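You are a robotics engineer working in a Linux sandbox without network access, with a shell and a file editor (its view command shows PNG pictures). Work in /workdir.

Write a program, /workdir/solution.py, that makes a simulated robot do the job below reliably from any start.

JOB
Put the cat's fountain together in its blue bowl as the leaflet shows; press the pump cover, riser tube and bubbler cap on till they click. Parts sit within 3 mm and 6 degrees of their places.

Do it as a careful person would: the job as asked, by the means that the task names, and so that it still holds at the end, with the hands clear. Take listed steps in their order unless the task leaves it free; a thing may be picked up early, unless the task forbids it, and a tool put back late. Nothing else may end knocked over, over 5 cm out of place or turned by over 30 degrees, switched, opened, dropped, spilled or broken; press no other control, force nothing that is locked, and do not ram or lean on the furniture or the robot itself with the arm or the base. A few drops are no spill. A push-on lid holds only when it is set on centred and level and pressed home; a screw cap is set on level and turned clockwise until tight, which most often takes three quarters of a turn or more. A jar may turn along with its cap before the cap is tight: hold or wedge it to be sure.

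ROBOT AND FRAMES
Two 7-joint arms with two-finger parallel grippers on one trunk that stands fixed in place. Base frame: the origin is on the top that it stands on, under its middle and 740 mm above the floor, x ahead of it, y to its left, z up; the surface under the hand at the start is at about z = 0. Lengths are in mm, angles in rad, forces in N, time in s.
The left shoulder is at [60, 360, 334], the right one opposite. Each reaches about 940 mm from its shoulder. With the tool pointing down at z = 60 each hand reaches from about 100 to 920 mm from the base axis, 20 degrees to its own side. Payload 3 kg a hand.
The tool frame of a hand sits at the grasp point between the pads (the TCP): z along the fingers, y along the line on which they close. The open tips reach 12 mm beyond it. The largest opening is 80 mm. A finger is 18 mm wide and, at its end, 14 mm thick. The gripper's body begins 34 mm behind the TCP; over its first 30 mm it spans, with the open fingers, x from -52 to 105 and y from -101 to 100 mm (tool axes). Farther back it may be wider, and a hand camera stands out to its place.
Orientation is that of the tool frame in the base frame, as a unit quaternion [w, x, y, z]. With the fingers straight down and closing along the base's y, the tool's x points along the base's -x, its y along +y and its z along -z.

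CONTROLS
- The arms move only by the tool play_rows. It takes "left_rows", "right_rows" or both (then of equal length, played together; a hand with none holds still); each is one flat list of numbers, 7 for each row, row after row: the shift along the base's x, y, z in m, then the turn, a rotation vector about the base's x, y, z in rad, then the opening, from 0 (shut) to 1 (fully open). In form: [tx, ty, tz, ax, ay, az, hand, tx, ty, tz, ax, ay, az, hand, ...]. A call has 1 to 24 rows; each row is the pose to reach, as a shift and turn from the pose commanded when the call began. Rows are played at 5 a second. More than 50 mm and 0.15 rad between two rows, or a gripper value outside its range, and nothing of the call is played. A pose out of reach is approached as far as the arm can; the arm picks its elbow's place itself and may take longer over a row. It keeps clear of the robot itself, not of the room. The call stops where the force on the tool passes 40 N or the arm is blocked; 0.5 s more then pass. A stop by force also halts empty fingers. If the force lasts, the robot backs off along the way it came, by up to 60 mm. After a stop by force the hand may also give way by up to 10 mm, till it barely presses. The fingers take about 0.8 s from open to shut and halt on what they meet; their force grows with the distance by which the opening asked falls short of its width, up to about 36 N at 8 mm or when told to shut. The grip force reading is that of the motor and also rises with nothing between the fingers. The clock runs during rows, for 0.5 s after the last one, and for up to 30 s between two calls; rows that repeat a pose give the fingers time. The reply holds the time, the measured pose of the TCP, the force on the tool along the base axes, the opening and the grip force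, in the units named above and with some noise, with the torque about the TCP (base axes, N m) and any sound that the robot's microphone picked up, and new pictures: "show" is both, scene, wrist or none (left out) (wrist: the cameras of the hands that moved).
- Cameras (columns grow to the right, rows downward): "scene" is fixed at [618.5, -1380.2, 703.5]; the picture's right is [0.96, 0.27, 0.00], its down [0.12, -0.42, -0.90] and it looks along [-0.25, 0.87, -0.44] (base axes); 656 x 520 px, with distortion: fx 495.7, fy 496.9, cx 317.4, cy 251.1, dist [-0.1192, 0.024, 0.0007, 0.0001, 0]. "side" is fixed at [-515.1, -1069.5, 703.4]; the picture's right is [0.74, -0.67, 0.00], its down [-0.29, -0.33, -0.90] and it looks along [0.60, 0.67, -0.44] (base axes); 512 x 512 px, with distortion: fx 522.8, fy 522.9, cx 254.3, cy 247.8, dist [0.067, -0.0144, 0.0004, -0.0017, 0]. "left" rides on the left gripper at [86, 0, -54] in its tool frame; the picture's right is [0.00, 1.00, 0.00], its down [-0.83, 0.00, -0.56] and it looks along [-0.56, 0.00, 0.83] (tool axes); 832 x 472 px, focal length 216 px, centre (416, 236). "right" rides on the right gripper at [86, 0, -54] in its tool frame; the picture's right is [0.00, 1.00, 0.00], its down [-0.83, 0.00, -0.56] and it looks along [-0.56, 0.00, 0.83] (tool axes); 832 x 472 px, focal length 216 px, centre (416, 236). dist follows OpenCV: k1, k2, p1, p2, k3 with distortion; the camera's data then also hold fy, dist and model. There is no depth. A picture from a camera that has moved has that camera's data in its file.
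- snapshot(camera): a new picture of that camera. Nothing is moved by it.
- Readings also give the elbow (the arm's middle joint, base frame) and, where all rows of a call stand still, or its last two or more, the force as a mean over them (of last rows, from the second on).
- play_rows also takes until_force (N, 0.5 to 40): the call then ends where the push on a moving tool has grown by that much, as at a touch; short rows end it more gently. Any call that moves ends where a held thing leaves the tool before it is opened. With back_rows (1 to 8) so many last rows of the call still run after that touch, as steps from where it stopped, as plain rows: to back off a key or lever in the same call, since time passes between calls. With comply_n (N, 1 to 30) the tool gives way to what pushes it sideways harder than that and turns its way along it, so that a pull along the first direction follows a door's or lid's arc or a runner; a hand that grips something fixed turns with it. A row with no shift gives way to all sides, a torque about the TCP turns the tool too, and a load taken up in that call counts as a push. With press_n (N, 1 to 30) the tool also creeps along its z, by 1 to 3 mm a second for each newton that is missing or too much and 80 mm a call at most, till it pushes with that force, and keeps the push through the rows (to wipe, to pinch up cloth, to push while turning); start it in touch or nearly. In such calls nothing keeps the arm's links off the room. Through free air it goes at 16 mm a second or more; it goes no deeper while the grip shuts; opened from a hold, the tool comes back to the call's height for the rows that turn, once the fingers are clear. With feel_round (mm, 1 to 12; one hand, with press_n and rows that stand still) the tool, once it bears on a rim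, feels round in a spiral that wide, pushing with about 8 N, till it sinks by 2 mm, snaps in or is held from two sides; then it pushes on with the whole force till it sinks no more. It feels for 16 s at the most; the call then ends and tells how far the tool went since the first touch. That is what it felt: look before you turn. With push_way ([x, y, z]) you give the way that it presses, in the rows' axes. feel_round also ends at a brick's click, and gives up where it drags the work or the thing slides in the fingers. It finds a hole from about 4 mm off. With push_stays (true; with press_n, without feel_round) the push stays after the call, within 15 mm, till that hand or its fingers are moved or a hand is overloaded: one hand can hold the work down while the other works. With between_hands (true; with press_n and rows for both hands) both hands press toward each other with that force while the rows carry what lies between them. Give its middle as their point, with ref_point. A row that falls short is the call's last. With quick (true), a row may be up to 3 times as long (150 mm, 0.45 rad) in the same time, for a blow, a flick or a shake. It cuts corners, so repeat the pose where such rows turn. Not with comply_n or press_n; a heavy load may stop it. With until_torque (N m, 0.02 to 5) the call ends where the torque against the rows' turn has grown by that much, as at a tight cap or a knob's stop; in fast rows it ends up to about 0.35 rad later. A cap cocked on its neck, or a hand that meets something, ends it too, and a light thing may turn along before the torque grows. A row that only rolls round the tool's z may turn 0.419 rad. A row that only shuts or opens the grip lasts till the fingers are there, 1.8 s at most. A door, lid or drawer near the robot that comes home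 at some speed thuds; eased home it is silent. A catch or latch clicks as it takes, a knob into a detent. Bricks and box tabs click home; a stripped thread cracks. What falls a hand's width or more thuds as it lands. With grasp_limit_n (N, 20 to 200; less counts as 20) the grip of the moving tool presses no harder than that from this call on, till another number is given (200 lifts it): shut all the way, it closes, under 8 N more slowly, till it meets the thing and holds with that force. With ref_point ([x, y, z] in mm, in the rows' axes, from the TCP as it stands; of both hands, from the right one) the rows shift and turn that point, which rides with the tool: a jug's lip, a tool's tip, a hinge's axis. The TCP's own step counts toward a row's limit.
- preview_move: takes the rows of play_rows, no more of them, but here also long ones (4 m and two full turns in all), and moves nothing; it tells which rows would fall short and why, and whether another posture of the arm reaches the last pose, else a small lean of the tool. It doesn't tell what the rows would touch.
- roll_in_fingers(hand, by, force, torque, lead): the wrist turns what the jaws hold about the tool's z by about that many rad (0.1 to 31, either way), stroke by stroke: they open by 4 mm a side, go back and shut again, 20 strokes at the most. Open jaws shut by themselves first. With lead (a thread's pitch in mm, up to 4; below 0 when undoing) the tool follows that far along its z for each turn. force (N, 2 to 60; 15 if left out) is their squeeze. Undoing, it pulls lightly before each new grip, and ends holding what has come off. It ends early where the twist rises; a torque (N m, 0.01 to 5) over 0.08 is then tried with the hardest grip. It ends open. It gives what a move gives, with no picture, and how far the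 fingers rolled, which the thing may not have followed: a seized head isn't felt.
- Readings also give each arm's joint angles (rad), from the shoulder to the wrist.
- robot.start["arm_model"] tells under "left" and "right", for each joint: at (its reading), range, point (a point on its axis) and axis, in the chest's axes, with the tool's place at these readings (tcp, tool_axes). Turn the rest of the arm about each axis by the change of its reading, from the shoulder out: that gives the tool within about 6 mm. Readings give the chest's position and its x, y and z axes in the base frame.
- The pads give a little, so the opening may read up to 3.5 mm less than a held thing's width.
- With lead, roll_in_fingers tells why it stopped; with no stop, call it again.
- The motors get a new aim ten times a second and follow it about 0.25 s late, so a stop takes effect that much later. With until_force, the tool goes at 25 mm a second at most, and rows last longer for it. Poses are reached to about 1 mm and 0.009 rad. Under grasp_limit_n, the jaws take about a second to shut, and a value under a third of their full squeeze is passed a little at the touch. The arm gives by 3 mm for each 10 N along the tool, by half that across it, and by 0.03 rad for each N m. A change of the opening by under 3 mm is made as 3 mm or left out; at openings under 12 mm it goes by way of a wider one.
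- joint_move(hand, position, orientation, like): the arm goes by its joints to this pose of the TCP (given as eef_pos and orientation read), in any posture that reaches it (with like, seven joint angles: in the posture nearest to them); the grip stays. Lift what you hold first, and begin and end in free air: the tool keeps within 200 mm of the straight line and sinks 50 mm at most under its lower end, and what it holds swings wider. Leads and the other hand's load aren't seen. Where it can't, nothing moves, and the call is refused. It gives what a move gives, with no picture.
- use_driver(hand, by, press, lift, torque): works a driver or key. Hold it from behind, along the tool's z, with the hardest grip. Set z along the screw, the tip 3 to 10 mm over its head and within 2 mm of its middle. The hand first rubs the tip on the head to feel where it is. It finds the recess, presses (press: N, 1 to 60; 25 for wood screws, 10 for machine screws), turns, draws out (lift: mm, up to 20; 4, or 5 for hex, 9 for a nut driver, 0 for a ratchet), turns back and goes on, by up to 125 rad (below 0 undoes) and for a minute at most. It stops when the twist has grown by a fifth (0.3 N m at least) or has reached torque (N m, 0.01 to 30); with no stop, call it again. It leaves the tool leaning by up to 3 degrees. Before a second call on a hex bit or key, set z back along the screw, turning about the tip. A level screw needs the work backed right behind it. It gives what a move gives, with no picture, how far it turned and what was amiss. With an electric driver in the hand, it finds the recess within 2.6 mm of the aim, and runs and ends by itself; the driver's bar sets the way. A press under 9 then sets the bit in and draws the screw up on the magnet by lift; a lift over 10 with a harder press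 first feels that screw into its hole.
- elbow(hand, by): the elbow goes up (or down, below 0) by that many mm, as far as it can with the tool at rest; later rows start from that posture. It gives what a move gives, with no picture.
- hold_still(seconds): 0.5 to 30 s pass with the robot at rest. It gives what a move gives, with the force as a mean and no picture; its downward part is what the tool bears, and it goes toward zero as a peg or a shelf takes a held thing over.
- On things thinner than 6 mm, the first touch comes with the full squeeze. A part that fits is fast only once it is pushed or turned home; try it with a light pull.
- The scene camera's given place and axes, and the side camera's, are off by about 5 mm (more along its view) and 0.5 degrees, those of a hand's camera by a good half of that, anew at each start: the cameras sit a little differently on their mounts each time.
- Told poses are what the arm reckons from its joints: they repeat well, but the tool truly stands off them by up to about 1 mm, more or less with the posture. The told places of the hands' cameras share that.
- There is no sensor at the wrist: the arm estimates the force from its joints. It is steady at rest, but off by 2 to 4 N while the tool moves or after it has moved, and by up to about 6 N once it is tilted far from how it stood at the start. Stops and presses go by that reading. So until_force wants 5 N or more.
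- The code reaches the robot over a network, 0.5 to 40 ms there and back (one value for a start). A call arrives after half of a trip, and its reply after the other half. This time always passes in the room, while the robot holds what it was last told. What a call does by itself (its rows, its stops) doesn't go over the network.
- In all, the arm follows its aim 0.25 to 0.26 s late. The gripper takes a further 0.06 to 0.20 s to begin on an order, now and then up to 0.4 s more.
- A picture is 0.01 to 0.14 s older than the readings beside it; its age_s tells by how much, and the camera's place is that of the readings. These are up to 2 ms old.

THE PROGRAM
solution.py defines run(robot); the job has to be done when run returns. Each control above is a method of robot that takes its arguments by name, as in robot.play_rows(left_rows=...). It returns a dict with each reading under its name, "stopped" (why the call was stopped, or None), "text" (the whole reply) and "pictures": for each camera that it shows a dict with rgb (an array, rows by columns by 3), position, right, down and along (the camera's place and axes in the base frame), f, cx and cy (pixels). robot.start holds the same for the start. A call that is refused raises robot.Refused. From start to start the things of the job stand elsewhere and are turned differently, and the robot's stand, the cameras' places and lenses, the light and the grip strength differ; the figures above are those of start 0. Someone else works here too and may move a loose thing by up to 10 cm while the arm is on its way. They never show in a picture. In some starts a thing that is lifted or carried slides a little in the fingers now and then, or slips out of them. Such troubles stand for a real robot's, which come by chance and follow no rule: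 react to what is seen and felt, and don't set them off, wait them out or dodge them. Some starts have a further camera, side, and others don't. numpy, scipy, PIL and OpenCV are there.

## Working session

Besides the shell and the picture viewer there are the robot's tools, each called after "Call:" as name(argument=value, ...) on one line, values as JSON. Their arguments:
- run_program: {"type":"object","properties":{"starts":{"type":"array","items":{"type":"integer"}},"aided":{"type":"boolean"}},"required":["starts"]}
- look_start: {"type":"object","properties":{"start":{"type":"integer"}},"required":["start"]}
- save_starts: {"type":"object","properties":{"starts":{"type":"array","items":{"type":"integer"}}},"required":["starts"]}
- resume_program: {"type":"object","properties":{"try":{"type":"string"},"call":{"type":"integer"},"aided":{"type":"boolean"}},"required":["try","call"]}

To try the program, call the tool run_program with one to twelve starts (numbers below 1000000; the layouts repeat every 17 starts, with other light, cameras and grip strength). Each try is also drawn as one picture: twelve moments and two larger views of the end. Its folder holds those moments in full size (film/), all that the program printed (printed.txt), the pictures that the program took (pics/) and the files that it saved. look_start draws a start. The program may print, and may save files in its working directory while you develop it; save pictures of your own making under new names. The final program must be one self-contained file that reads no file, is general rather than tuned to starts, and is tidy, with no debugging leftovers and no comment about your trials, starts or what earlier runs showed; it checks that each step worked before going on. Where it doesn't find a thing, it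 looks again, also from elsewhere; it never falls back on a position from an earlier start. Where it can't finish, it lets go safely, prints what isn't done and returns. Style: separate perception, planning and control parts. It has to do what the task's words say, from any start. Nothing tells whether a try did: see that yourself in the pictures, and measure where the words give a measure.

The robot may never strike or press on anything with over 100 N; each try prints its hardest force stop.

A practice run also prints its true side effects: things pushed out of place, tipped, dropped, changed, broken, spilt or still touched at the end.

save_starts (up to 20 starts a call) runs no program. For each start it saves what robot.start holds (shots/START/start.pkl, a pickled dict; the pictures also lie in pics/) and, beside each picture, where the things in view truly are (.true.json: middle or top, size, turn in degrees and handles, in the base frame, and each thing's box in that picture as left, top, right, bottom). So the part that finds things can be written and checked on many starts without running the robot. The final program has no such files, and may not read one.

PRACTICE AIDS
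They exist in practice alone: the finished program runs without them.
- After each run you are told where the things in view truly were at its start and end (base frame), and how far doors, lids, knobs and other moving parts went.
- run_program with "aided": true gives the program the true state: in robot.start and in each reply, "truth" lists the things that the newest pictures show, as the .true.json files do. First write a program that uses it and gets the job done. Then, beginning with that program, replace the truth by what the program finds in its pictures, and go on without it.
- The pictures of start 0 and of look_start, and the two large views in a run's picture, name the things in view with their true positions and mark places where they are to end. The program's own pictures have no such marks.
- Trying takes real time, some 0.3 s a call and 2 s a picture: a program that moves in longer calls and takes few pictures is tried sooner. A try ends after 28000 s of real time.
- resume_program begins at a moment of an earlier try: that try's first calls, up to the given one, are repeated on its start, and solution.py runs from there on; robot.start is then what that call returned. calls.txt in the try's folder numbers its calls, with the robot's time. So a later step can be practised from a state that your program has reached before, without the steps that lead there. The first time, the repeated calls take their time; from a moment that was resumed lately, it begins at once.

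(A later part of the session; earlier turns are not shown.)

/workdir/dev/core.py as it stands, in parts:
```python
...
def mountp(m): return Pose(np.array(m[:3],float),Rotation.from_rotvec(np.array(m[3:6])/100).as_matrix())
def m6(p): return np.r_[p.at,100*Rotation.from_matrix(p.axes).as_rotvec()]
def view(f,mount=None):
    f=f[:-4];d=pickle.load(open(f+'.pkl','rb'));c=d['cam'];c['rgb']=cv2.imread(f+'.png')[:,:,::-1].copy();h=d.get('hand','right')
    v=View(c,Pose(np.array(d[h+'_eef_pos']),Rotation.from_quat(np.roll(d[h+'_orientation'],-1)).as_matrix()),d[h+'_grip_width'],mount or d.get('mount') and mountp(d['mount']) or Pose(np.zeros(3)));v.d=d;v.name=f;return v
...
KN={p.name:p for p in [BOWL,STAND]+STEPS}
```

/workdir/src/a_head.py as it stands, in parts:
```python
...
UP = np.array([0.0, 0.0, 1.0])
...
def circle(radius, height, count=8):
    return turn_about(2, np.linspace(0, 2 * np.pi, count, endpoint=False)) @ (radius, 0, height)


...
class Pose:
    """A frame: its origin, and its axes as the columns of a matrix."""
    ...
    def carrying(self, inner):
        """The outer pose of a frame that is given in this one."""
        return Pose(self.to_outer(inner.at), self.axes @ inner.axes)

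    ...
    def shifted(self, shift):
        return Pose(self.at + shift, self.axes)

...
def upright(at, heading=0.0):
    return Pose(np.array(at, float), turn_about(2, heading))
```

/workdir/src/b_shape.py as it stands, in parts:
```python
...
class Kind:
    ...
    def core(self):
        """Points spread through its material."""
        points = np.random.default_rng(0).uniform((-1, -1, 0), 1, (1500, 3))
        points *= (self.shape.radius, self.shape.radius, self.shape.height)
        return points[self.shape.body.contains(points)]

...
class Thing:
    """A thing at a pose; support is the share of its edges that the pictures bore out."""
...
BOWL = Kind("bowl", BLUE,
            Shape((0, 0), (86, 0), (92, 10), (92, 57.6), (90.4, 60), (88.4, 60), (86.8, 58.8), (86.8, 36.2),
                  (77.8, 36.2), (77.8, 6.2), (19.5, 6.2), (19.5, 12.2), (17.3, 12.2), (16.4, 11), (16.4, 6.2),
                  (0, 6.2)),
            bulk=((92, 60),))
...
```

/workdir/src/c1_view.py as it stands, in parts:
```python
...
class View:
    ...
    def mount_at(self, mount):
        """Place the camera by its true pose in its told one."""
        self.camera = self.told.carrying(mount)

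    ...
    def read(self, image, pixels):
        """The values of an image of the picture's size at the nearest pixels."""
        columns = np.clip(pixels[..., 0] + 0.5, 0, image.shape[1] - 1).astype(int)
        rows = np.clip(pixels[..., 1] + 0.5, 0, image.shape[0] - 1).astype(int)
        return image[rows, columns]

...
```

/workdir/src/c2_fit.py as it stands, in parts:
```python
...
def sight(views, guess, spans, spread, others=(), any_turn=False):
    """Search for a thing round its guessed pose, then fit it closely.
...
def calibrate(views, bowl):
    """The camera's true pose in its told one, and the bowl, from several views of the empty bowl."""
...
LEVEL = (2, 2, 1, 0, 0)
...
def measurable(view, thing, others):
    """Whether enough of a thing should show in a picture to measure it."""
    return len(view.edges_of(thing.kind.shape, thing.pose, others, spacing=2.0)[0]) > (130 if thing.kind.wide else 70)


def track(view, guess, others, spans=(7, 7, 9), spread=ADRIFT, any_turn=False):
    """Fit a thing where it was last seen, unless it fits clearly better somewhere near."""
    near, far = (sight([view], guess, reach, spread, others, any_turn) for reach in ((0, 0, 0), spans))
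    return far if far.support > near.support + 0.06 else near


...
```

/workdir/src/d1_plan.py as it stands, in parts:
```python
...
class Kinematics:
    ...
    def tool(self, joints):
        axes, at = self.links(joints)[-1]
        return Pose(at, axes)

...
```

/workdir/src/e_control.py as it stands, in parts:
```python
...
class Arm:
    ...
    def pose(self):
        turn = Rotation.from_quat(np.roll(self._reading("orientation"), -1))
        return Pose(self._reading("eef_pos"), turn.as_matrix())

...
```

```bash
cd /workdir && cat > dev/c20.py <<'EOF'
exec(open('/workdir/dev/core.py').read())
import re,os
runs=sys.argv[1:]
for R in runs:
    log=open(R+'/log.txt').read().split('\n')
    k=next((i for i,l in enumerate(log) if '# calibrate' in l),None)
    if k is None: continue
    snaps=[l.split()[2] for l in log[:k] if ' snapshot ' in l][-4:]
    vs=[view(R+'/'+s+'.png',Pose(np.zeros(3))) for s in snaps]
    guess=Thing(BOWL,upright(vs[0].tool.at*(1,1,0)))
    mount,bowl=calibrate(vs,guess)
    out=[]
    for v in vs:
        v.mount_at(mount)
        s=sight([v],bowl,(0,0,0),(0,0,0,0,0))
        f=track(v,bowl,[],(6,6,0),LEVEL)
        out.append('%.2f/%.2f %s'%(s.support,f.support,np.round(f.pose.at-bowl.pose.at,1)))
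    print(R[5:],m6(mount),bowl.pose.at[:2].round(1),'%.2f'%bowl.support,' | '.join(out),flush=True)
EOF
python3 dev/c20.py runs/050_start44* runs/050_start450 runs/048_start43[0-4]
```

```text
050_start440 [-0.67  1.48 -1.49  0.02 -0.16 -0.39] [ 330.8 -343.8] 0.71 0.63/0.71 [-0.2  0.3  0.3] | 0.72/0.72 [ 0.1 -0.  -0. ] | 0.74/0.73 [-0.  -0.1 -0.1] | 0.73/0.73 [ 0.2  0.1 -0. ]
050_start441 [-0.24 -0.29 -4.33 -0.56 -0.21  0.22] [ 311.5 -350.7] 0.58 0.35/0.69 [-0.3  0.7 -0.1] | 0.67/0.68 [ 0.1 -0.   0. ] | 0.70/0.70 [-0.  -0.  -0.1] | 0.62/0.62 [-0.   0.  -0.1]
050_start442 [-0.86 -3.38 -0.03  0.08 -0.12 -0.09] [ 295.  -346.6] 0.75 0.75/0.75 [-0.   0.1  0. ] | 0.75/0.76 [ 0.  -0.1  0.1] | 0.77/0.77 [-0.1 -0.   0. ] | 0.70/0.70 [ 0.2  0.  -0. ]
050_start443 [ 0.56 -3.27 -0.72  0.29 -0.35 -0.35] [ 310.7 -350.4] 0.71 0.67/0.70 [-0.1 -0.1 -0. ] | 0.74/0.75 [ 0.   0.  -0.1] | 0.69/0.73 [0.1 0.  0.3] | 0.71/0.70 [ 0.2 -0.   0. ]
050_start444 [ 0.68  0.44  0.06  0.07 -0.33  0.41] [ 317.9 -393.5] 0.68 0.70/0.70 [ 0.  0. -0.] | 0.64/0.64 [ 0. -0. -0.] | 0.72/0.72 [-0. -0.  0.] | 0.66/0.66 [-0.2 -0.1 -0.2]
050_start445 [ 1.25  0.45 -2.22 -0.1   0.23 -0.09] [ 282.5 -347.9] 0.71 0.70/0.73 [-0.2  0.   0.1] | 0.68/0.70 [0.2 0.1 0.1] | 0.74/0.76 [ 0.1 -0.1 -0.2] | 0.71/0.71 [0. 0. 0.]
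050_start446 [-0.29  0.27  2.54 -0.28  0.43 -0.02] [ 309.4 -349.9] 0.64 0.65/0.66 [-0.1 -0.  -0. ] | 0.62/0.62 [ 0.   0.  -0.1] | 0.66/0.66 [ 0.  -0.   0.1] | 0.62/0.62 [0.2 0.1 0.1]
050_start447 [ 2.25  0.47  0.05 -0.27  0.1   0.19] [ 309.2 -349.1] 0.56 0.55/0.56 [ 0.1 -0.1 -0. ] | 0.56/0.57 [-0.1  0.  -0.1] | 0.59/0.58 [-0.  0. -0.] | 0.51/0.54 [-0.1 -0.1  0.1]
050_start448 [2.43 0.47 5.22 0.63 0.38 0.24] [ 311.  -348.9] 0.56 0.56/0.57 [0.  0.1 0.1] | 0.56/0.55 [ 0.  -0.  -0.1] | 0.56/0.56 [-0.1 -0.  -0.1] | 0.57/0.57 [-0. -0.  0.]
050_start449 [ 0.35 -0.69  1.47 -0.01  0.05  0.01] [ 310.4 -349.1] 0.67 0.68/0.69 [ 0.1 -0.  -0. ] | 0.67/0.67 [-0. -0. -0.] | 0.71/0.71 [-0.  0. -0.] | 0.61/0.63 [-0.1 -0.   0.1]
050_start450 [ 1.34 -3.64 -2.79  0.29 -0.08 -0.2 ] [ 310.  -449.9] 0.61 0.64/0.64 [-0.   0.1  0. ] | 0.59/0.58 [ 0.  -0.1  0. ] | 0.61/0.61 [-0. -0.  0.] | 0.61/0.61 [ 0.1 -0.  -0.1]
048_start430 [ 0.89  7.37 -0.44 -0.01 -0.29  0.76] [ 316.7 -356.2] 0.14 0.12/0.12 [ 0.  -0.1 -0.1] | 0.14/0.15 [ 0.1  0.1 -0.1] | 0.12/0.12 [ 0.1 -0.2 -0.2] | 0.16/0.16 [-0.1 -0.4  0.2]
048_start431 [ 0.05 -1.56 -2.4  -0.44  0.21 -0.59] [ 310.6 -349.7] 0.70 0.71/0.71 [ 0.1  0.1 -0.2] | 0.70/0.70 [-0.  -0.1 -0.1] | 0.71/0.73 [-0.1 -0.   0.3] | 0.68/0.67 [ 0.   0.1 -0. ]
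048_start432 [-0.66 -1.47  2.17 -0.58 -0.07  0.27] [ 311.7 -348.9] 0.68 0.68/0.68 [ 0. -0. -0.] | 0.70/0.69 [-0.  0. -0.] | 0.67/0.67 [0.  0.  0.1] | 0.68/0.68 [-0.4 -0.1 -0.3]
048_start433 [ 2.4   2.2  -1.11 -0.06  0.52 -0.1 ] [ 309.9 -450. ] 0.74 0.75/0.75 [0.1 0.  0. ] | 0.74/0.74 [-0.  -0.  -0.1] | 0.71/0.70 [-0.1  0.   0.1] | 0.74/0.74 [-0.1  0.1 -0. ]
048_start434 [-0.8  -1.02 -2.09 -0.08 -0.14 -0.5 ] [ 309.4 -349.5] 0.62 0.62/0.62 [ 0.1  0.1 -0. ] | 0.60/0.61 [-0.  -0.1  0.1] | 0.65/0.66 [-0.1 -0.  -0.1] | 0.59/0.58 [0.  0.1 0. ]
```

```bash
cd /workdir && grep -a '#' runs/050_start444/log.txt | grep -av 'route' | cut -c1-230 | head -90; cat runs/050_start444/printed.txt
```

```text
   # calibrate [ 0.68  0.44  0.06  0.07 -0.33  0.41] bowl [ 317.9 -393.5    0. ] tilt0.0 s0.68
   # inventory holde [ 374.3 -611.2    0. ] tilt0.0 s0.83; disc [ 396.  -162.9    0. ] tilt0.0 s0.78; cup [ 254.5 -111.5    0. ] tilt0.0 s0.85; tube [ 230.9 -708.6    0. ] tilt0.0 s0.83; cap [ 184.  -712.7    0. ] tilt0.0 s0.84; c
   # fitting ===== motor [ 181.4 -271.     0. ] tilt0.0 s0.70 None
   # confirm motor [ 181.9 -270.3   -0.1] tilt0.0 s0.65 
   # staging lean -45 h 81 90 roll 0 put [ 207. -270.    0.] q [ 0.93 -0.07  0.06  2.97 -0.34  1.01 -0.12] [ 1.36 -0.02 -0.46  2.99 -0.59  0.93 -0.12]
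   # watch_held motor in grip [-5.2  -0.21  0.8 ] [-0.21 -0.79] s0.23 0.81
   # fitting ===== motor [ 207.3 -270.1    0. ] tilt0.0 s1.00 lean 0 h 165 165 roll 0 put [ 315. -394.    6.] q [ 0.59  0.18  0.2   2.9   2.64 -0.07  1.54] [-0.83  0.23  0.84  2.65  2.66 -0.37  0.71]
   # confirm motor [ 207.8 -267.8   -0.2] tilt0.0 s0.76 
   # watch_held motor in grip [ 0.39 -0.11  0.8 ] [0.01 0.05] s0.74 0.74
   # aim [ 317.6 -393.2    5.9] | bowl [ 315.5 -393.6   -0.1] tilt0.0 s0.32; bowl [ 317.6 -393.2   -0.1] tilt0.0 s0.74
   # watch_held motor in grip [ 0.59 -0.25  0.57] [-0.14  0.11] s0.64 0.64
   # aim [ 317.4 -393.     5.7] | bowl [ 317.4 -393.    -0.3] tilt0.0 s0.67; bowl [ 317.4 -393.    -0.3] tilt0.0 s0.66
   # check_seated motor [ 318.1 -392.9    6. ] tilt0.1 s0.64; motor [ 318.1 -392.9    6. ] tilt0.1 s0.64 
   # fitting ===== impel [ 155.  -457.1    4. ] tilt0.0 s0.74 None
   # confirm impel [ 155.6 -458.2    4. ] tilt0.0 s0.56 
   # staging lean -45 h -94 -75 roll 0 put [ 106. -508.    0.] q [-2.47 -0.83  1.55  2.94  0.99  1.56 -0.41] [-2.56 -1.35  1.79  2.83  1.09  1.78 -0.91]
   # watch_held impel in grip [-0.15  0.4   2.48] [ 0.39 -0.85] s0.77 0.70
   # fitting ===== impel [ 106.1 -507.4    0. ] tilt0.0 s1.00 lean 0 h 100 180 roll 0 put [ 316. -394.   12.] q [-1.26  0.13  0.23  2.95  2.69 -0.07  0.82] [-0.91  0.22  0.91  2.65  2.68 -0.4   0.42]
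   # confirm impel [ 106.  -509.1   -0. ] tilt0.0 s0.81 
   # watch_held impel in grip [-0.19  0.17  0.52] [-1.17 -0.1 ] s0.43 0.42
   # aim [ 318.5 -393.5   11.4] | bowl [ 315.9 -394.    -0.4] tilt0.0 s0.26; bowl [ 318.1 -393.4   -0.1] tilt0.0 s0.66; motor [ 318.5 -393.5    5.9] tilt0.0 s0.56
   # watch_held impel in grip [ 1.21  0.04 -0.27] [-1.27  0.4 ] s0.47 0.46
   # aim [ 317.8 -393.2   11.3] | bowl [ 317.5 -393.2   -0.2] tilt0.0 s0.64; bowl [ 317.5 -393.2   -0.2] tilt0.0 s0.65; motor [ 317.8 -393.2    5.8] tilt0.0 s0.56
   # check_seated impel [ 319.6 -393.4   13.2] tilt0.8 s0.44; impel [ 322.8 -393.4   17.4] tilt0.6 s0.49 
   # fitting ===== cover [ 252.2 -194.6    0. ] tilt0.0 s0.79 lean 0 h -90 -165 roll 0 put [ 318. -393.   24.] q [ 0.25  0.32  0.68  2.71  2.32 -0.27  0.13] [-0.75  0.25  0.76  2.64  2.65 -0.36  0.2 ]
   # confirm cover [ 251.6 -194.3   -0.1] tilt0.0 s0.78 
   # watch_held cover in grip [0.06 0.15 0.44] [-0.02 -0.14] s0.79 0.79
   # aim [ 318.2 -393.8   24. ] | bowl [ 317.9 -393.5   -0. ] tilt0.0 s0.69; bowl [ 317.9 -393.5   -0. ] tilt0.0 s0.69; motor [ 318.2 -393.8    5.9] tilt0.0 s0.59
   # watch_held cover in grip [-0.08  0.31  0.57] [-0.02 -0.11] s0.78 0.78
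   # aim [ 317.8 -393.5   23.8] | bowl [ 317.6 -393.3   -0.2] tilt0.0 s0.67; bowl [ 317.6 -393.3   -0.2] tilt0.0 s0.67; motor [ 317.8 -393.5    5.8] tilt0.0 s0.57
   # check_seated cover [ 318.2 -393.3   24. ] tilt0.2 s0.86; cover [ 318.3 -393.3   24. ] tilt0.2 s0.86 
   # fitting ===== sleev [ 183.  -545.8    0. ] tilt0.0 s0.79 lean 0 h 165 -150 roll 0 put [ 318. -393.    6.] q [-1.21  0.25  0.41  2.76  2.56 -0.18  0.02] [-0.83  0.23  0.84  2.64  2.67 -0.38 -0.08]
   # confirm sleev [ 185.9 -547.8   -0.3] tilt0.0 s0.81 
   # watch_held sleev in grip [ 0.5  -0.04 -0.74] [-0.48  0.14] s0.65 0.64
   # aim [ 317.8 -393.2    5.8] | bowl [ 317.8 -393.2   -0.2] tilt0.0 s0.65; bowl [ 317.8 -393.2   -0.2] tilt0.0 s0.65
   # watch_held sleev in grip [-1.47  0.03  0.55] [0.15 0.07] s0.72 0.72
   # aim [ 317.5 -393.1    5.8] | bowl [ 317.5 -393.1   -0.2] tilt0.0 s0.65; bowl [ 317.5 -393.1   -0.2] tilt0.0 s0.65
   # check_seated sleev [ 318.5 -394.2    5.7] tilt0.1 s0.85; sleev [ 318.5 -394.2    5.7] tilt0.1 s0.86 
   # fitting ===== tube [ 230.9 -708.6    0. ] tilt0.0 s0.83 lean 0 h -45 -150 roll 0 put [ 319. -394.   43.] q [-1.28  0.08  0.16  2.76 -0.04  0.3  -0.3 ] [-1.38  0.17  1.37  2.63  2.79 -0.5  -0.23]
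   # confirm tube [ 231.6 -709.2    0.1] tilt0.0 s0.86 
   # watch_held tube in grip [-0.33  0.32  0.44] [-0.26  0.21] s0.76 0.76
   # aim [ 318.6 -393.7   43.1] | bowl [ 318.2 -393.7    0.1] tilt0.0 s0.70; bowl [ 318.2 -393.7    0.1] tilt0.0 s0.70; cover [ 318.6 -393.7   24.2] tilt0.0 s0.76
   # watch_held tube in grip [-0.16  0.06  0.27] [-0.39  0.19] s0.76 0.76
   # aim [ 318.2 -393.5   42.7] | bowl [ 317.7 -393.5   -0.3] tilt0.0 s0.68; bowl [ 317.7 -393.5   -0.3] tilt0.0 s0.68; cover [ 318.2 -393.5   23.8] tilt0.0 s0.75
   # check_seated tube [ 318.6 -393.2   43.2] tilt0.2 s0.87; tube [ 318.6 -393.2   43.3] tilt0.2 s0.85 
   # fitting ===== holde [ 374.3 -611.2    0. ] tilt0.0 s0.83 lean -47 h -50 -75 roll 0 put [ 318. -394.   36.] q [-0.95  0.58  0.22  2.09  0.    1.29  0.17] [-1.17  0.13  0.86  2.56  0.66  1.1   0.53]
   # confirm holde [ 374.4 -611.1    0.3] tilt0.0 s0.71 
   # watch_held holde in grip [0.32 0.28 0.03] [-0.23  0.3 ] s0.64 0.64
   # aim [ 314.8 -393.7   37.1] | bowl [ 316.9 -392.6    1.6] tilt0.0 s0.36; bowl [ 314.8 -393.7    1.1] tilt0.0 s0.63
   # watch_held holde in grip [ 0.05 -0.14  0.15] [-0.19  0.26] s0.65 0.65
   # aim [ 314.8 -393.7   36. ] | bowl [ 314.8 -393.7    1.1] tilt0.0 s0.63
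   # check_seated holde [ 315.3 -394.3   36.8] tilt0.1 s0.74; holde [ 315.2 -394.3   36.8] tilt0.1 s0.73 
   # fitting ===== cartr [ 133.7 -624.5    0. ] tilt0.0 s0.87 lean 15 h -90 -70 roll 0 put [ 315. -339.   39.] q [-0.17  0.34 -0.76  2.78  2.54  0.11 -1.85] [ 0.9   0.21 -0.42  2.69  2.59 -0.33 -0.91]
   # confirm cartr [ 135.8 -627.2    0.1] tilt0.0 s0.88 
   # watch_held cartr in grip [0.31 0.56 0.45] [-0.17 -0.75] s0.85 0.84
   # aim [ 317.4 -337.    38.5] | bowl [ 316.8 -394.     0.2] tilt0.0 s0.40; bowl [ 317.8 -392.    -0.5] tilt0.0 s0.50
   # watch_held cartr in grip [0.09 0.55 0.37] [-0.12 -0.79] s0.90 0.90
   # aim [ 317.  -337.4   38.9] | bowl [ 317.4 -392.4   -0.1] tilt0.0 s0.48; bowl [ 318.3 -393.1   -0.3] tilt0.0 s0.42
   # check_seated cartr [ 318.  -336.4   38.5] tilt0.5 s0.88; cartr [ 318.  -336.4   38.5] tilt0.5 s0.88 
   # fitting ===== cartr [ 214.4 -805.     0. ] tilt0.0 s0.87 lean 15 h -45 70 roll 0 put [ 318. -448.   39.] q [ 1.41 -0.64 -2.55  2.09  2.42 -0.33 -2.96] [ 1.59 -0.48 -2.    2.58  2.71 -0.42  1.86]
   # confirm cartr [ 217.2 -807.7    0.1] tilt0.0 s0.93 
   # watch_held cartr in grip [ 0.4  -0.46  0.34] [-1.53 -0.29] s0.80 0.81
   # aim [ 318.3 -449.8   38.6] | bowl [ 317.2 -392.7   -0.5] tilt0.0 s0.42; bowl [ 317.9 -394.8   -0.4] tilt0.0 s0.61
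   # watch_held cartr in grip [ 0.2  -0.73  0.27] [-1.81 -0.34] s0.71 0.71
   # aim [ 318.4 -449.9   38.3] | bowl [ 317.9 -394.9   -0.7] tilt0.0 s0.63; bowl [ 317.9 -394.9   -0.7] tilt0.0 s0.65
   # check_seated cartr [ 318.7 -449.    38.4] tilt0.9 s0.82; cartr [ 318.7 -449.    38.4] tilt0.9 s0.82 
   # fitting ===== disc [ 396.  -162.9    0. ] tilt0.0 s0.78 lean -47 h -60 -60 roll 0 put [ 319. -394.   54.] q [ 2.57 -0.52 -2.35  2.55  0.73  0.64  0.56] [ 2.33 -0.14 -2.54  2.51  0.55  1.17  0.46]
   # confirm disc [ 396.2 -162.8    0.2] tilt0.0 s0.78 
   # watch_held disc in grip [-1.06  0.17  0.59] [ 0.14 -0.03] s0.68 0.67
   # aim [ 312.4 -394.8   54.1] | bowl [ 316.5 -394.5    0.3] tilt0.0 s0.27; bowl [ 311.8 -395.1    0.1] tilt0.0 s0.41; tube [ 313.8 -394.7   43.1] tilt0.0 s0.47
   # watch_held disc in grip [-0.98  0.15  0.74] [ 0.16 -0.01] s0.67 0.68
   # aim [ 312.4 -394.8   54. ] | tube [ 313.3 -394.    43. ] tilt0.0 s0.42
   # watch_held disc in grip [-1.05  0.18  0.6 ] [ 0.29 -0.14] s0.70 0.70
   # aim [ 312.4 -394.8   54. ] | tube [ 313.3 -394.    43. ] tilt0.0 s0.44
   # watch_held disc in grip [-1.03  0.24  0.48] [ 0.17 -0.2 ] s0.68 0.70
   # aim [ 312.4 -394.8   54. ] | tube [ 313.4 -393.9   43. ] tilt0.0 s0.49
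   # watch_held disc in grip [-1.02  0.49  0.48] [ 0.24 -0.27] s0.68 0.68
   # aim [ 312.4 -394.8   54. ] | tube [ 313.1 -394.2   43. ] tilt0.0 s0.28
   # watch_held disc in grip [-1.07  0.25  0.87] [ 0.21 -0.2 ] s0.66 0.65
   # aim [ 312.4 -394.8   54. ] | tube [ 312.4 -394.2   43. ] tilt0.0 s0.31
   # !!!!! TROUBLE it does not sit in its place | last: bowl [ 316.5 -391.3   -2.2] tilt0.0 s0.38; bowl [ 317.7 -388.5   -0.2] tilt0.0 s0.54
   # inventory disc [ 314.9 -390.1   56.2] tilt0.6 s0.85; cup [ 254.5 -111.5    0. ] tilt0.0 s0.85; cap [ 184.  -712.7    0. ] tilt0.0 s0.84; stand [ 157.  -457.9    0. ] tilt0.0 s0.73
   # fitting ===== disc [ 314.9 -390.1   56.2] tilt0.6 s0.85 lean -47 h -60 -60 roll 1 put [ 318. -388.   54.] q [ 1.7   0.11 -2.1   2.73  0.56  1.27  0.2 ] [ 2.11 -0.17 -2.31  2.52  0.52  1.14  0.49]
   # confirm disc [ 314.6 -393.8   56.1] tilt0.6 s0.67 
   # watch_held disc in grip [ 0.32 -0.09 -0.83] [-1.1   0.16] s0.71 0.71
   # aim [ 314.  -394.3   54. ] | bowl [ 317.1 -388.5   -0.1] tilt0.0 s0.26; bowl [ 311.7 -394.8    0. ] tilt0.0 s0.39; tube [ 314.  -394.3   43. ] tilt0.0 s0.70
   # watch_held disc in grip [ 0.49  0.21 -0.67] [-0.98  0.19] s0.72 0.72
   # aim [ 314.  -394.3   54. ] | tube [ 314.3 -394.    43. ] tilt0.0 s0.46
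   # !!!!! TROUBLE it does not sit in its place | last: bowl [ 316.1 -392.6   -2.5] tilt0.0 s0.39; bowl [ 314.8 -387.9   -0.6] tilt0.0 s0.52
   # inventory disc [ 315.4 -391.1   56.4] tilt0.5 s0.84; cup [ 254.5 -111.5    0. ] tilt0.0 s0.85; cap [ 184.  -712.7    0. ] tilt0.0 s0.84; stand [ 157.  -457.9    0. ] tilt0.0 s0.73
drinking disc: it does not sit in its place
drinking disc: it does not sit in its place
drinking disc: it does not sit in its place
The fountain is assembled.
real 729 s, robot 635 s
```

```bash
cd /workdir && grep -a '#' runs/050_start444/log.txt | grep -av 'route' | cut -c1-230 | tail -n +91; grep -an 'disc' runs/050_start444/log.txt | head -3 | cut -c1-80; awk '/fitting ===== disc/{f=1} f' runs/050_start444/log.txt | grep -av '# ' | head -60 | cut -c1-260
```

```text
   # fitting ===== disc [ 315.4 -391.1   56.4] tilt0.5 s0.84 lean -47 h -29 -60 roll 1 put [ 317. -387.   54.] q [ 1.92 -0.03 -2.18  2.64  0.18  1.3   0.13] [ 2.09 -0.16 -2.3   2.53  0.53  1.14  0.49]
   # confirm disc [ 314.5 -395.1   56.3] tilt0.5 s0.65 
   # watch_held disc in grip [ 0.28 -0.22 -0.94] [-0.35  0.62] s0.66 0.65
   # aim [ 314.3 -394.5   54.2] | bowl [ 313.8 -388.5   -0.3] tilt0.0 s0.27; bowl [ 311.3 -394.6    0.2] tilt0.0 s0.36; tube [ 314.3 -394.5   43.2] tilt0.0 s0.72
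   # watch_held disc in grip [-0.   -0.28 -1.1 ] [-0.08  0.82] s0.71 0.71
   # aim [ 314.3 -394.5   54. ] | tube [ 314.4 -394.6   43. ] tilt0.0 s0.45
   # !!!!! TROUBLE it does not sit in its place | last: bowl [ 316.7 -394.3   -0.7] tilt0.0 s0.48; bowl [ 316.7 -392.9   -0.5] tilt0.0 s0.53
   # inventory disc [ 315.  -394.4   55.8] tilt0.3 s0.71; cup [ 254.5 -111.5    0. ] tilt0.0 s0.85; cap [ 184.  -712.7    0. ] tilt0.0 s0.84; stand [ 157.  -457.9    0. ] tilt0.0 s0.73
   # fitting ===== disc [ 315.  -394.4   55.8] tilt0.3 s0.71 lean -47 h -60 -60 roll 0 put [ 320. -394.   54.] q [ 2.07  0.08 -2.49  2.74  0.51  1.24  0.24] [ 1.94 -0.21 -2.16  2.52  0.46  1.13  0.53]
   # confirm disc [ 315.  -394.2   55.8] tilt0.3 s0.84 
   # watch_held disc in grip [ 0.19  0.18 -0.24] [-0.1   0.35] s0.66 0.66
   # aim [ 315.8 -393.8   54.2] | bowl [ 314.2 -393.6    0.2] tilt0.0 s0.49; bowl [ 311.8 -394.9    0.5] tilt0.0 s0.37; tube [ 315.8 -393.8   43.3] tilt0.0 s0.55
   # watch_held disc in grip [-0.02  0.11 -0.17] [-0.09  0.29] s0.69 0.67
   # aim [ 315.7 -394.1   54. ] | tube [ 315.7 -394.1   43. ] tilt0.0 s0.58
   # check_seated disc [ 316.2 -394.1   55.9] tilt0.2 s0.81; disc [ 316.2 -394.1   55.9] tilt0.2 s0.80 
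   # fitting ===== cup [ 254.5 -111.5    0. ] tilt0.0 s0.85 lean 0 h -120 165 roll 0 put [ 316. -394.   76.] q [ 0.6   0.42  0.43  2.44  2.64 -0.36  0.42] [ 1.58 -0.16 -1.6   2.63  2.81 -0.53  0.53]
   # confirm cup [ 255.9 -109.2   -0.1] tilt0.0 s0.86 
   # watch_held cup in grip [-0.5   0.13  0.29] [ 0.63 -0.01] s0.62 0.62
   # aim [ 318.1 -393.8   76.1] | bowl [ 315.3 -394.2   -0.4] tilt0.0 s0.44; bowl [ 317.8 -393.7    0.1] tilt0.0 s0.74; disc [ 318.1 -393.8   54.1] tilt0.0 s0.80
   # watch_held cup in grip [-0.7  -0.21  0.25] [ 0.54 -0.02] s0.64 0.64
   # aim [ 318.3 -393.4   76. ] | bowl [ 318.  -393.3    0. ] tilt0.0 s0.77; bowl [ 318.  -393.3    0. ] tilt0.0 s0.77; disc [ 318.3 -393.4   54.1] tilt0.0 s0.79
   # check_seated cup [ 317.9 -393.7   75.6] tilt0.5 s0.77; cup [ 317.9 -393.7   75.5] tilt0.5 s0.77 
   # fitting ===== cap [ 184.  -712.7    0. ] tilt0.0 s0.84 lean 0 h -150 165 roll 0 put [ 318. -394.  105.] q [-0.17  0.45 -0.82  2.67  1.14  0.36  0.56] [ 1.63 -0.16 -1.65  2.63  2.81 -0.52  0.53]
   # confirm cap [ 187.5 -713.8    0.1] tilt0.0 s0.87 
   # watch_held cap in grip [ 0.3  -0.05  0.95] [ 0.17 -0.32] s0.75 0.75
   # aim [ 318.5 -394.1  105.2] | bowl [ 318.1 -393.7    0.2] tilt0.0 s0.72; bowl [ 318.1 -393.7    0.2] tilt0.0 s0.72; cup [ 318.5 -394.1   76.1] tilt0.0 s0.78
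   # watch_held cap in grip [0.33 0.16 1.41] [ 0.27 -0.2 ] s0.75 0.75
   # aim [ 318.2 -393.9  105.2] | bowl [ 317.7 -393.5    0.2] tilt0.0 s0.76; bowl [ 317.7 -393.5    0.2] tilt0.0 s0.76; cup [ 318.2 -393.9   76.1] tilt0.0 s0.72
   # check_seated cap [ 318.4 -393.7  105.1] tilt0.4 s0.86; cap [ 318.4 -393.7  105.1] tilt0.5 s0.85 
34:   # inventory holde [ 374.3 -611.2    0. ] tilt0.0 s0.83; disc [ 396.  -162.
353:   # fitting ===== disc [ 396.  -162.9    0. ] tilt0.0 s0.78 lean -47 h -60 
360:256 snapshot s256_fetch_disc
251 play_rows r t 374.4 [317.4, -449.3, 88.0] q [1.63, -0.45, -2.01, 2.59, 2.67, -0.4, 1.92] F [-0.7, 1.2, -0.8] w 40.3 0.0   
252 joint_move r t 376.1 [435.6, -428.3, 182.9] q [1.87, 0.1, -1.82, 2.54, 2.6, -0.26, 1.34] F [-0.4, 0.0, -1.5] w 40.3 0.0   
253 joint_move r t 378.1 [436.1, -184.7, 128.7] q [2.27, -0.16, -1.76, 2.66, 1.8, 0.13, 0.96] F [-0.4, -0.8, 1.4] w 40.3 0.0   
254 joint_move r t 380.1 [152.5, -30.0, 97.9] q [2.76, -0.36, -1.81, 2.8, 0.98, 0.58, 0.64] F [0.4, 0.7, -1.1] w 40.3 0.1   
255 joint_move r t 382.4 [395.7, -162.3, 48.5] q [2.51, -0.55, -2.3, 2.56, 0.68, 0.61, 0.6] F [1.1, -0.9, -0.9] w 40.3 0.0   
256 snapshot s256_fetch_disc
257 play_rows r t 384.8 [396.4, -162.9, 21.9] q [2.5, -0.67, -2.32, 2.54, 0.57, 0.52, 0.64] F [-0.2, -0.1, 0.5] w 40.3 0.1 {'until_force': 10}  
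258 play_rows r t 385.7 [396.6, -163.4, 21.8] q [2.5, -0.67, -2.32, 2.54, 0.57, 0.52, 0.64] F [1.1, -0.2, -0.1] w 27.3 41.4 {'grasp_limit_n': 40}  
259 play_rows r t 387.1 [396.0, -163.1, 48.2] q [2.45, -0.59, -2.25, 2.56, 0.59, 0.59, 0.66] F [-0.3, 1.4, -1.4] w 27.3 41.2   
260 joint_move r t 388.6 [414.9, -263.7, 130.7] q [2.23, -0.21, -2.26, 2.56, 0.63, 1.02, 0.55] F [0.9, 1.2, -1.9] w 27.3 41.4   
261 joint_move r t 389.6 [414.4, -339.7, 144.2] q [2.18, -0.16, -2.4, 2.52, 0.53, 1.16, 0.48] F [1.8, 0.3, -0.8] w 27.3 40.6   
262 snapshot s262_aim_disc
263 play_rows r t 395.4 [312.5, -395.5, 134.8] q [2.0, 0.04, -2.42, 2.74, 0.5, 1.2, 0.24] F [-0.4, 1.1, 0.0] w 27.3 40.4 {'until_force': 10}  
264 snapshot s264_aim_disc
265 play_rows r t 396.4 [312.4, -395.2, 128.9] q [1.99, 0.02, -2.41, 2.74, 0.49, 1.18, 0.24] F [2.1, 1.3, -1.1] w 27.3 41.1   
266 play_rows r t 397.9 [313.2, -394.9, 123.1] q [1.98, -0.0, -2.4, 2.74, 0.48, 1.15, 0.25] F [-0.3, 2.2, -0.7] w 27.3 40.9 {'until_force': 15} stopped in row 5 (right hand): the force on the tool changed by as much as was asked; the  
267 play_rows r t 398.9 [312.9, -395.8, 134.7] q [1.97, 0.04, -2.4, 2.74, 0.5, 1.2, 0.24] F [0.7, 0.5, -2.7] w 27.3 41.1   
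268 snapshot s268_aim_disc
269 play_rows r t 399.8 [312.9, -395.8, 129.7] q [1.97, 0.03, -2.39, 2.74, 0.49, 1.18, 0.24] F [1.3, 1.4, -0.2] w 27.3 40.7   
270 play_rows r t 401.4 [313.2, -396.2, 124.0] q [1.96, 0.0, -2.38, 2.74, 0.48, 1.15, 0.25] F [2.4, 0.1, -0.9] w 27.3 41.4 {'until_force': 15} stopped in row 5 (right hand): the force on the tool changed by as much as was asked; the  
271 play_rows r t 402.4 [312.9, -395.9, 134.3] q [1.95, 0.04, -2.37, 2.74, 0.5, 1.2, 0.24] F [0.7, 1.1, -1.0] w 27.3 40.9   
272 snapshot s272_aim_disc
273 play_rows r t 403.3 [313.3, -396.4, 129.3] q [1.95, 0.02, -2.37, 2.74, 0.48, 1.18, 0.26] F [-0.5, 0.2, 0.1] w 27.3 41.1   
274 play_rows r t 404.9 [313.8, -397.1, 124.1] q [1.93, -0.0, -2.36, 2.74, 0.48, 1.16, 0.26] F [1.9, 0.2, 1.8] w 27.3 41.2 {'until_force': 15} stopped in row 5 (right hand): the force on the tool changed by as much as was asked; the  
275 play_rows r t 405.9 [313.4, -396.5, 134.3] q [1.93, 0.04, -2.35, 2.74, 0.49, 1.2, 0.25] F [0.9, 0.7, -2.5] w 27.3 40.5   
276 snapshot s276_aim_disc
277 play_rows r t 406.8 [311.7, -394.2, 130.1] q [1.93, 0.04, -2.35, 2.75, 0.5, 1.18, 0.24] F [1.3, -0.4, -1.0] w 27.3 41.3   
278 play_rows r t 408.3 [312.6, -394.5, 124.0] q [1.92, 0.01, -2.34, 2.75, 0.49, 1.15, 0.25] F [0.4, -0.3, 0.6] w 27.3 41.0 {'until_force': 15} stopped in row 5 (right hand): the force on the tool changed by as much as was asked; the  
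279 play_rows r t 409.2 [311.7, -394.6, 134.2] q [1.91, 0.04, -2.33, 2.74, 0.5, 1.21, 0.25] F [1.3, 1.1, -0.7] w 27.3 40.8   
280 snapshot s280_aim_disc
281 play_rows r t 410.3 [314.1, -395.3, 129.5] q [1.91, 0.02, -2.33, 2.74, 0.5, 1.18, 0.26] F [0.5, 0.2, -1.3] w 27.3 40.9   
282 play_rows r t 415.5 [314.5, -395.2, 76.6] q [1.92, -0.23, -2.38, 2.73, 0.35, 0.96, 0.33] F [1.6, 0.9, -1.5] w 27.3 41.2 {'until_force': 15} stopped in row 22 (right hand): the force on the tool changed by as much as was asked; the 
283 play_rows r t 416.9 [314.5, -395.1, 76.6] q [1.92, -0.24, -2.38, 2.73, 0.35, 0.96, 0.33] F [0.9, 1.8, -1.5] w 36.3 0.0   
284 play_rows r t 418.8 [314.4, -395.2, 144.3] q [1.86, 0.09, -2.28, 2.74, 0.53, 1.25, 0.23] F [-0.4, 0.8, -1.4] w 36.3 0.1   
285 snapshot s285_check_seated_disc
286 joint_move r t 423.6 [314.3, -441.4, 210.6] q [2.06, 1.09, -2.18, 3.01, 0.91, 1.16, -2.54] F [-1.2, -0.9, -1.1] w 36.3 0.0   
287 snapshot s287_<lambda>_disc
288 play_rows r t 424.8 [314.0, -441.2, 221.4] q [2.07, 1.11, -2.22, 3.0, 0.88, 1.2, -2.53] F [-2.0, 0.6, 0.0] w 36.3 0.0 {'until_force': 15}  
289 play_rows r t 426.4 [314.0, -441.2, 221.2] q [2.06, 1.11, -2.22, 3.0, 0.88, 1.2, -2.52] F [0.2, 0.7, -0.7] w 80.1 0.1   
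290 joint_move r t 428.8 [291.8, -543.4, 220.9] q [1.6, 0.58, -2.25, 2.71, 0.41, 1.26, -1.35] F [0.3, 0.4, 0.4] w 80.1 0.1   
291 joint_move r t 431.2 [182.7, -694.1, 187.8] q [1.14, -0.02, -2.3, 2.43, -0.12, 1.29, -0.12] F [1.0, 0.5, 0.9] w 80.1 0.0   
292 snapshot s292_look_from_disc
293 joint_move r t 432.9 [360.7, -710.6, 187.4] q [1.61, -0.26, -2.28, 2.23, -0.68, 1.26, -0.49] F [-1.5, 1.2, 1.3] w 80.1 0.0   
294 snapshot s294_look_from_disc
295 joint_move r t 434.9 [360.9, -424.2, 187.9] q [2.18, 0.16, -2.37, 2.58, 0.05, 1.26, -0.14] F [-0.6, -1.1, 0.5] w 80.1 0.2   
296 snapshot s296_look_from_disc
297 joint_move r t 437.3 [361.3, -119.5, 188.1] q [2.46, -0.14, -1.91, 2.4, 0.18, 1.22, 0.45] F [-1.5, -0.7, -1.0] w 80.1 0.1   
298 snapshot s298_look_from_disc
299 joint_move r t 439.4 [170.4, -40.8, 187.9] q [2.35, -0.07, -1.1, 2.48, -0.09, 1.28, 0.01] F [-1.4, -0.4, -0.8] w 80.1 0.1   
300 snapshot s300_look_from_disc
301 play_rows r t 443.0 [170.2, -40.3, 187.6] q [2.35, -0.07, -1.1, 2.48, -0.08, 1.28, 0.01] F [-1.3, -0.3, 0.1] w 40.0 0.0   
302 joint_move r t 444.5 [298.0, -212.5, 150.9] q [2.04, 0.03, -1.62, 2.61, 0.25, 1.28, 0.1] F [-2.2, 2.8, 0.3] w 40.0 0.0   
303 joint_move r t 446.2 [315.0, -390.7, 143.9] q [1.77, 0.09, -2.18, 2.74, 0.55, 1.26, 0.21] F [1.3, 1.3, 0.7] w 40.0 0.1   
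304 snapshot s304_fetch_disc
305 play_rows r t 449.5 [314.4, -393.4, 78.5] q [1.77, -0.28, -2.24, 2.73, 0.29, 0.96, 0.37] F [0.4, 1.2, 0.2] w 40.0 0.1 {'until_force': 10}  
306 play_rows r t 450.4 [314.4, -393.4, 78.4] q [1.77, -0.28, -2.24, 2.73, 0.29, 0.96, 0.37] F [0.6, 1.2, 0.3] w 27.1 40.5 {'grasp_limit_n': 40}  
307 play_rows r t 452.5 [315.0, -393.3, 144.3] q [1.69, 0.11, -2.1, 2.73, 0.56, 1.26, 0.2] F [-0.3, 1.4, -1.5] w 27.1 40.8   
308 joint_move r t 453.8 [367.3, -355.5, 158.9] q [1.88, -0.03, -2.13, 2.59, 0.47, 1.27, 0.33] F [0.2, 1.1, -1.0] w 27.1 40.1   
309 joint_move r t 454.8 [414.5, -332.9, 143.8] q [2.0, -0.2, -2.2, 2.52, 0.49, 1.13, 0.52] F [1.2, 0.2, -1.4] w 27.1 40.3   
310 snapshot s310_aim_disc
```

```bash
cd /workdir && cat > dev/c21.py <<'EOF'
exec(open('/workdir/dev/core.py').read())
import re,os
def things_of(v):
    return [Thing(KN[n],mountp(m)) for n,m in v.d['things']]
for R in sys.argv[1:]:
    for f in sorted(glob.glob(R+'/s*_aim_*.png')+glob.glob(R+'/s*lambda*.png')+glob.glob(R+'/s*check_seated*.png')):
        if not any(k in f for k in ('disc','holder','cartridge')): continue
        v=view(f); T=things_of(v); bowl=next(t for t in T if t.kind is BOWL)
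        others=[t for t in T if t is not bowl]
        if v.d['held']: others.append(Thing(KN[v.d['held'][0]],v.tool.carrying(mountp(v.d['held'][1]))))
        elif 'disc' in f: others.append(Thing(KN['drinking disc'],upright(bowl.pose.at+54*UP)))
        if not measurable(v,bowl,others): continue
        t0=time.time(); a=track(v,bowl,others,(6,6,0),LEVEL); t1=time.time()
        seeds=[sight([v],bowl.shifted(np.r_[s[:2],0]),(0,0,0),LEVEL,others) for s in np.vstack([circle(3,0,6),[[0,0,0]]])]
        b=max(seeds,key=lambda t:t.support); t2=time.time()
        d=np.linalg.norm(a.pose.at-b.pose.at)
        if d>1.0: print(f[5:-4],'cur',a.pose.at.round(1),'%.2f'%a.support,'best',b.pose.at.round(1),'%.2f'%b.support,'%.1f %.1f s'%(t1-t0,t2-t1),flush=True)
    print(R,'done',flush=True)
EOF
(timeout 560 python3 dev/c21.py runs/050_start44[0-4] > /tmp/a.txt 2>&1 &) ; timeout 560 python3 dev/c21.py runs/050_start44[5-9] runs/050_start450 > /tmp/b.txt 2>&1; sleep 5; cat /tmp/a.txt /tmp/b.txt
```

```text
runs/050_start440 done
runs/050_start441 done
runs/050_start442 done
runs/050_start443 done
050_start444/s222_aim_cartridge cur [ 317.4 -392.4   -0.1] 0.48 best [ 316.1 -391.4    0.7] 0.53 0.1 0.2 s
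050_start444/s227_check_seated_cartridge cur [ 317.3 -392.7   -0.6] 0.50 best [ 316.  -391.6    0.7] 0.51 0.1 0.2 s
050_start444/s262_aim_disc cur [ 311.7 -395.     0.1] 0.42 best [ 314.1 -394.4    1. ] 0.51 0.1 0.3 s
050_start444/s285_check_seated_disc cur [ 316.3 -393.    -0.7] 0.62 best [ 315.  -395.6   -0.9] 0.61 0.1 0.2 s
050_start444/s310_aim_disc cur [ 311.7 -394.8    0. ] 0.39 best [ 313.5 -388.9    0.1] 0.28 0.1 0.2 s
050_start444/s317_check_seated_disc cur [ 315.6 -394.     1.2] 0.78 best [ 314.5 -394.7   -1.1] 0.65 0.1 0.2 s
050_start444/s319_<lambda>_disc cur [ 314.8 -387.7   -0.6] 0.51 best [ 317.2 -389.6   -0.2] 0.54 0.1 0.3 s
050_start444/s342_aim_disc cur [ 311.3 -394.6    0.2] 0.37 best [ 312.3 -391.9   -0.1] 0.33 0.1 0.2 s
050_start444/s349_check_seated_disc cur [ 315.8 -394.1    1.2] 0.75 best [ 314.7 -394.6   -1. ] 0.57 0.1 0.2 s
050_start444/s351_<lambda>_disc cur [ 316.7 -392.9   -0.5] 0.54 best [ 314.6 -392.2   -1.4] 0.62 0.1 0.3 s
050_start444/s373_aim_disc cur [ 314.2 -393.7    0.2] 0.49 best [ 314.  -394.7    1.1] 0.53 0.1 0.2 s
050_start444/s380_check_seated_disc cur [ 315.8 -394.     1.2] 0.76 best [ 315.7 -396.4   -0.6] 0.59 0.1 0.2 s
runs/050_start444 done
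runs/050_start445 done
runs/050_start446 done
runs/050_start447 done
runs/050_start448 done
050_start449/s262_aim_disc cur [ 308.  -350.3   -1.3] 0.49 best [ 309.  -350.5    0.1] 0.62 0.1 0.2 s
runs/050_start449 done
runs/050_start450 done
```

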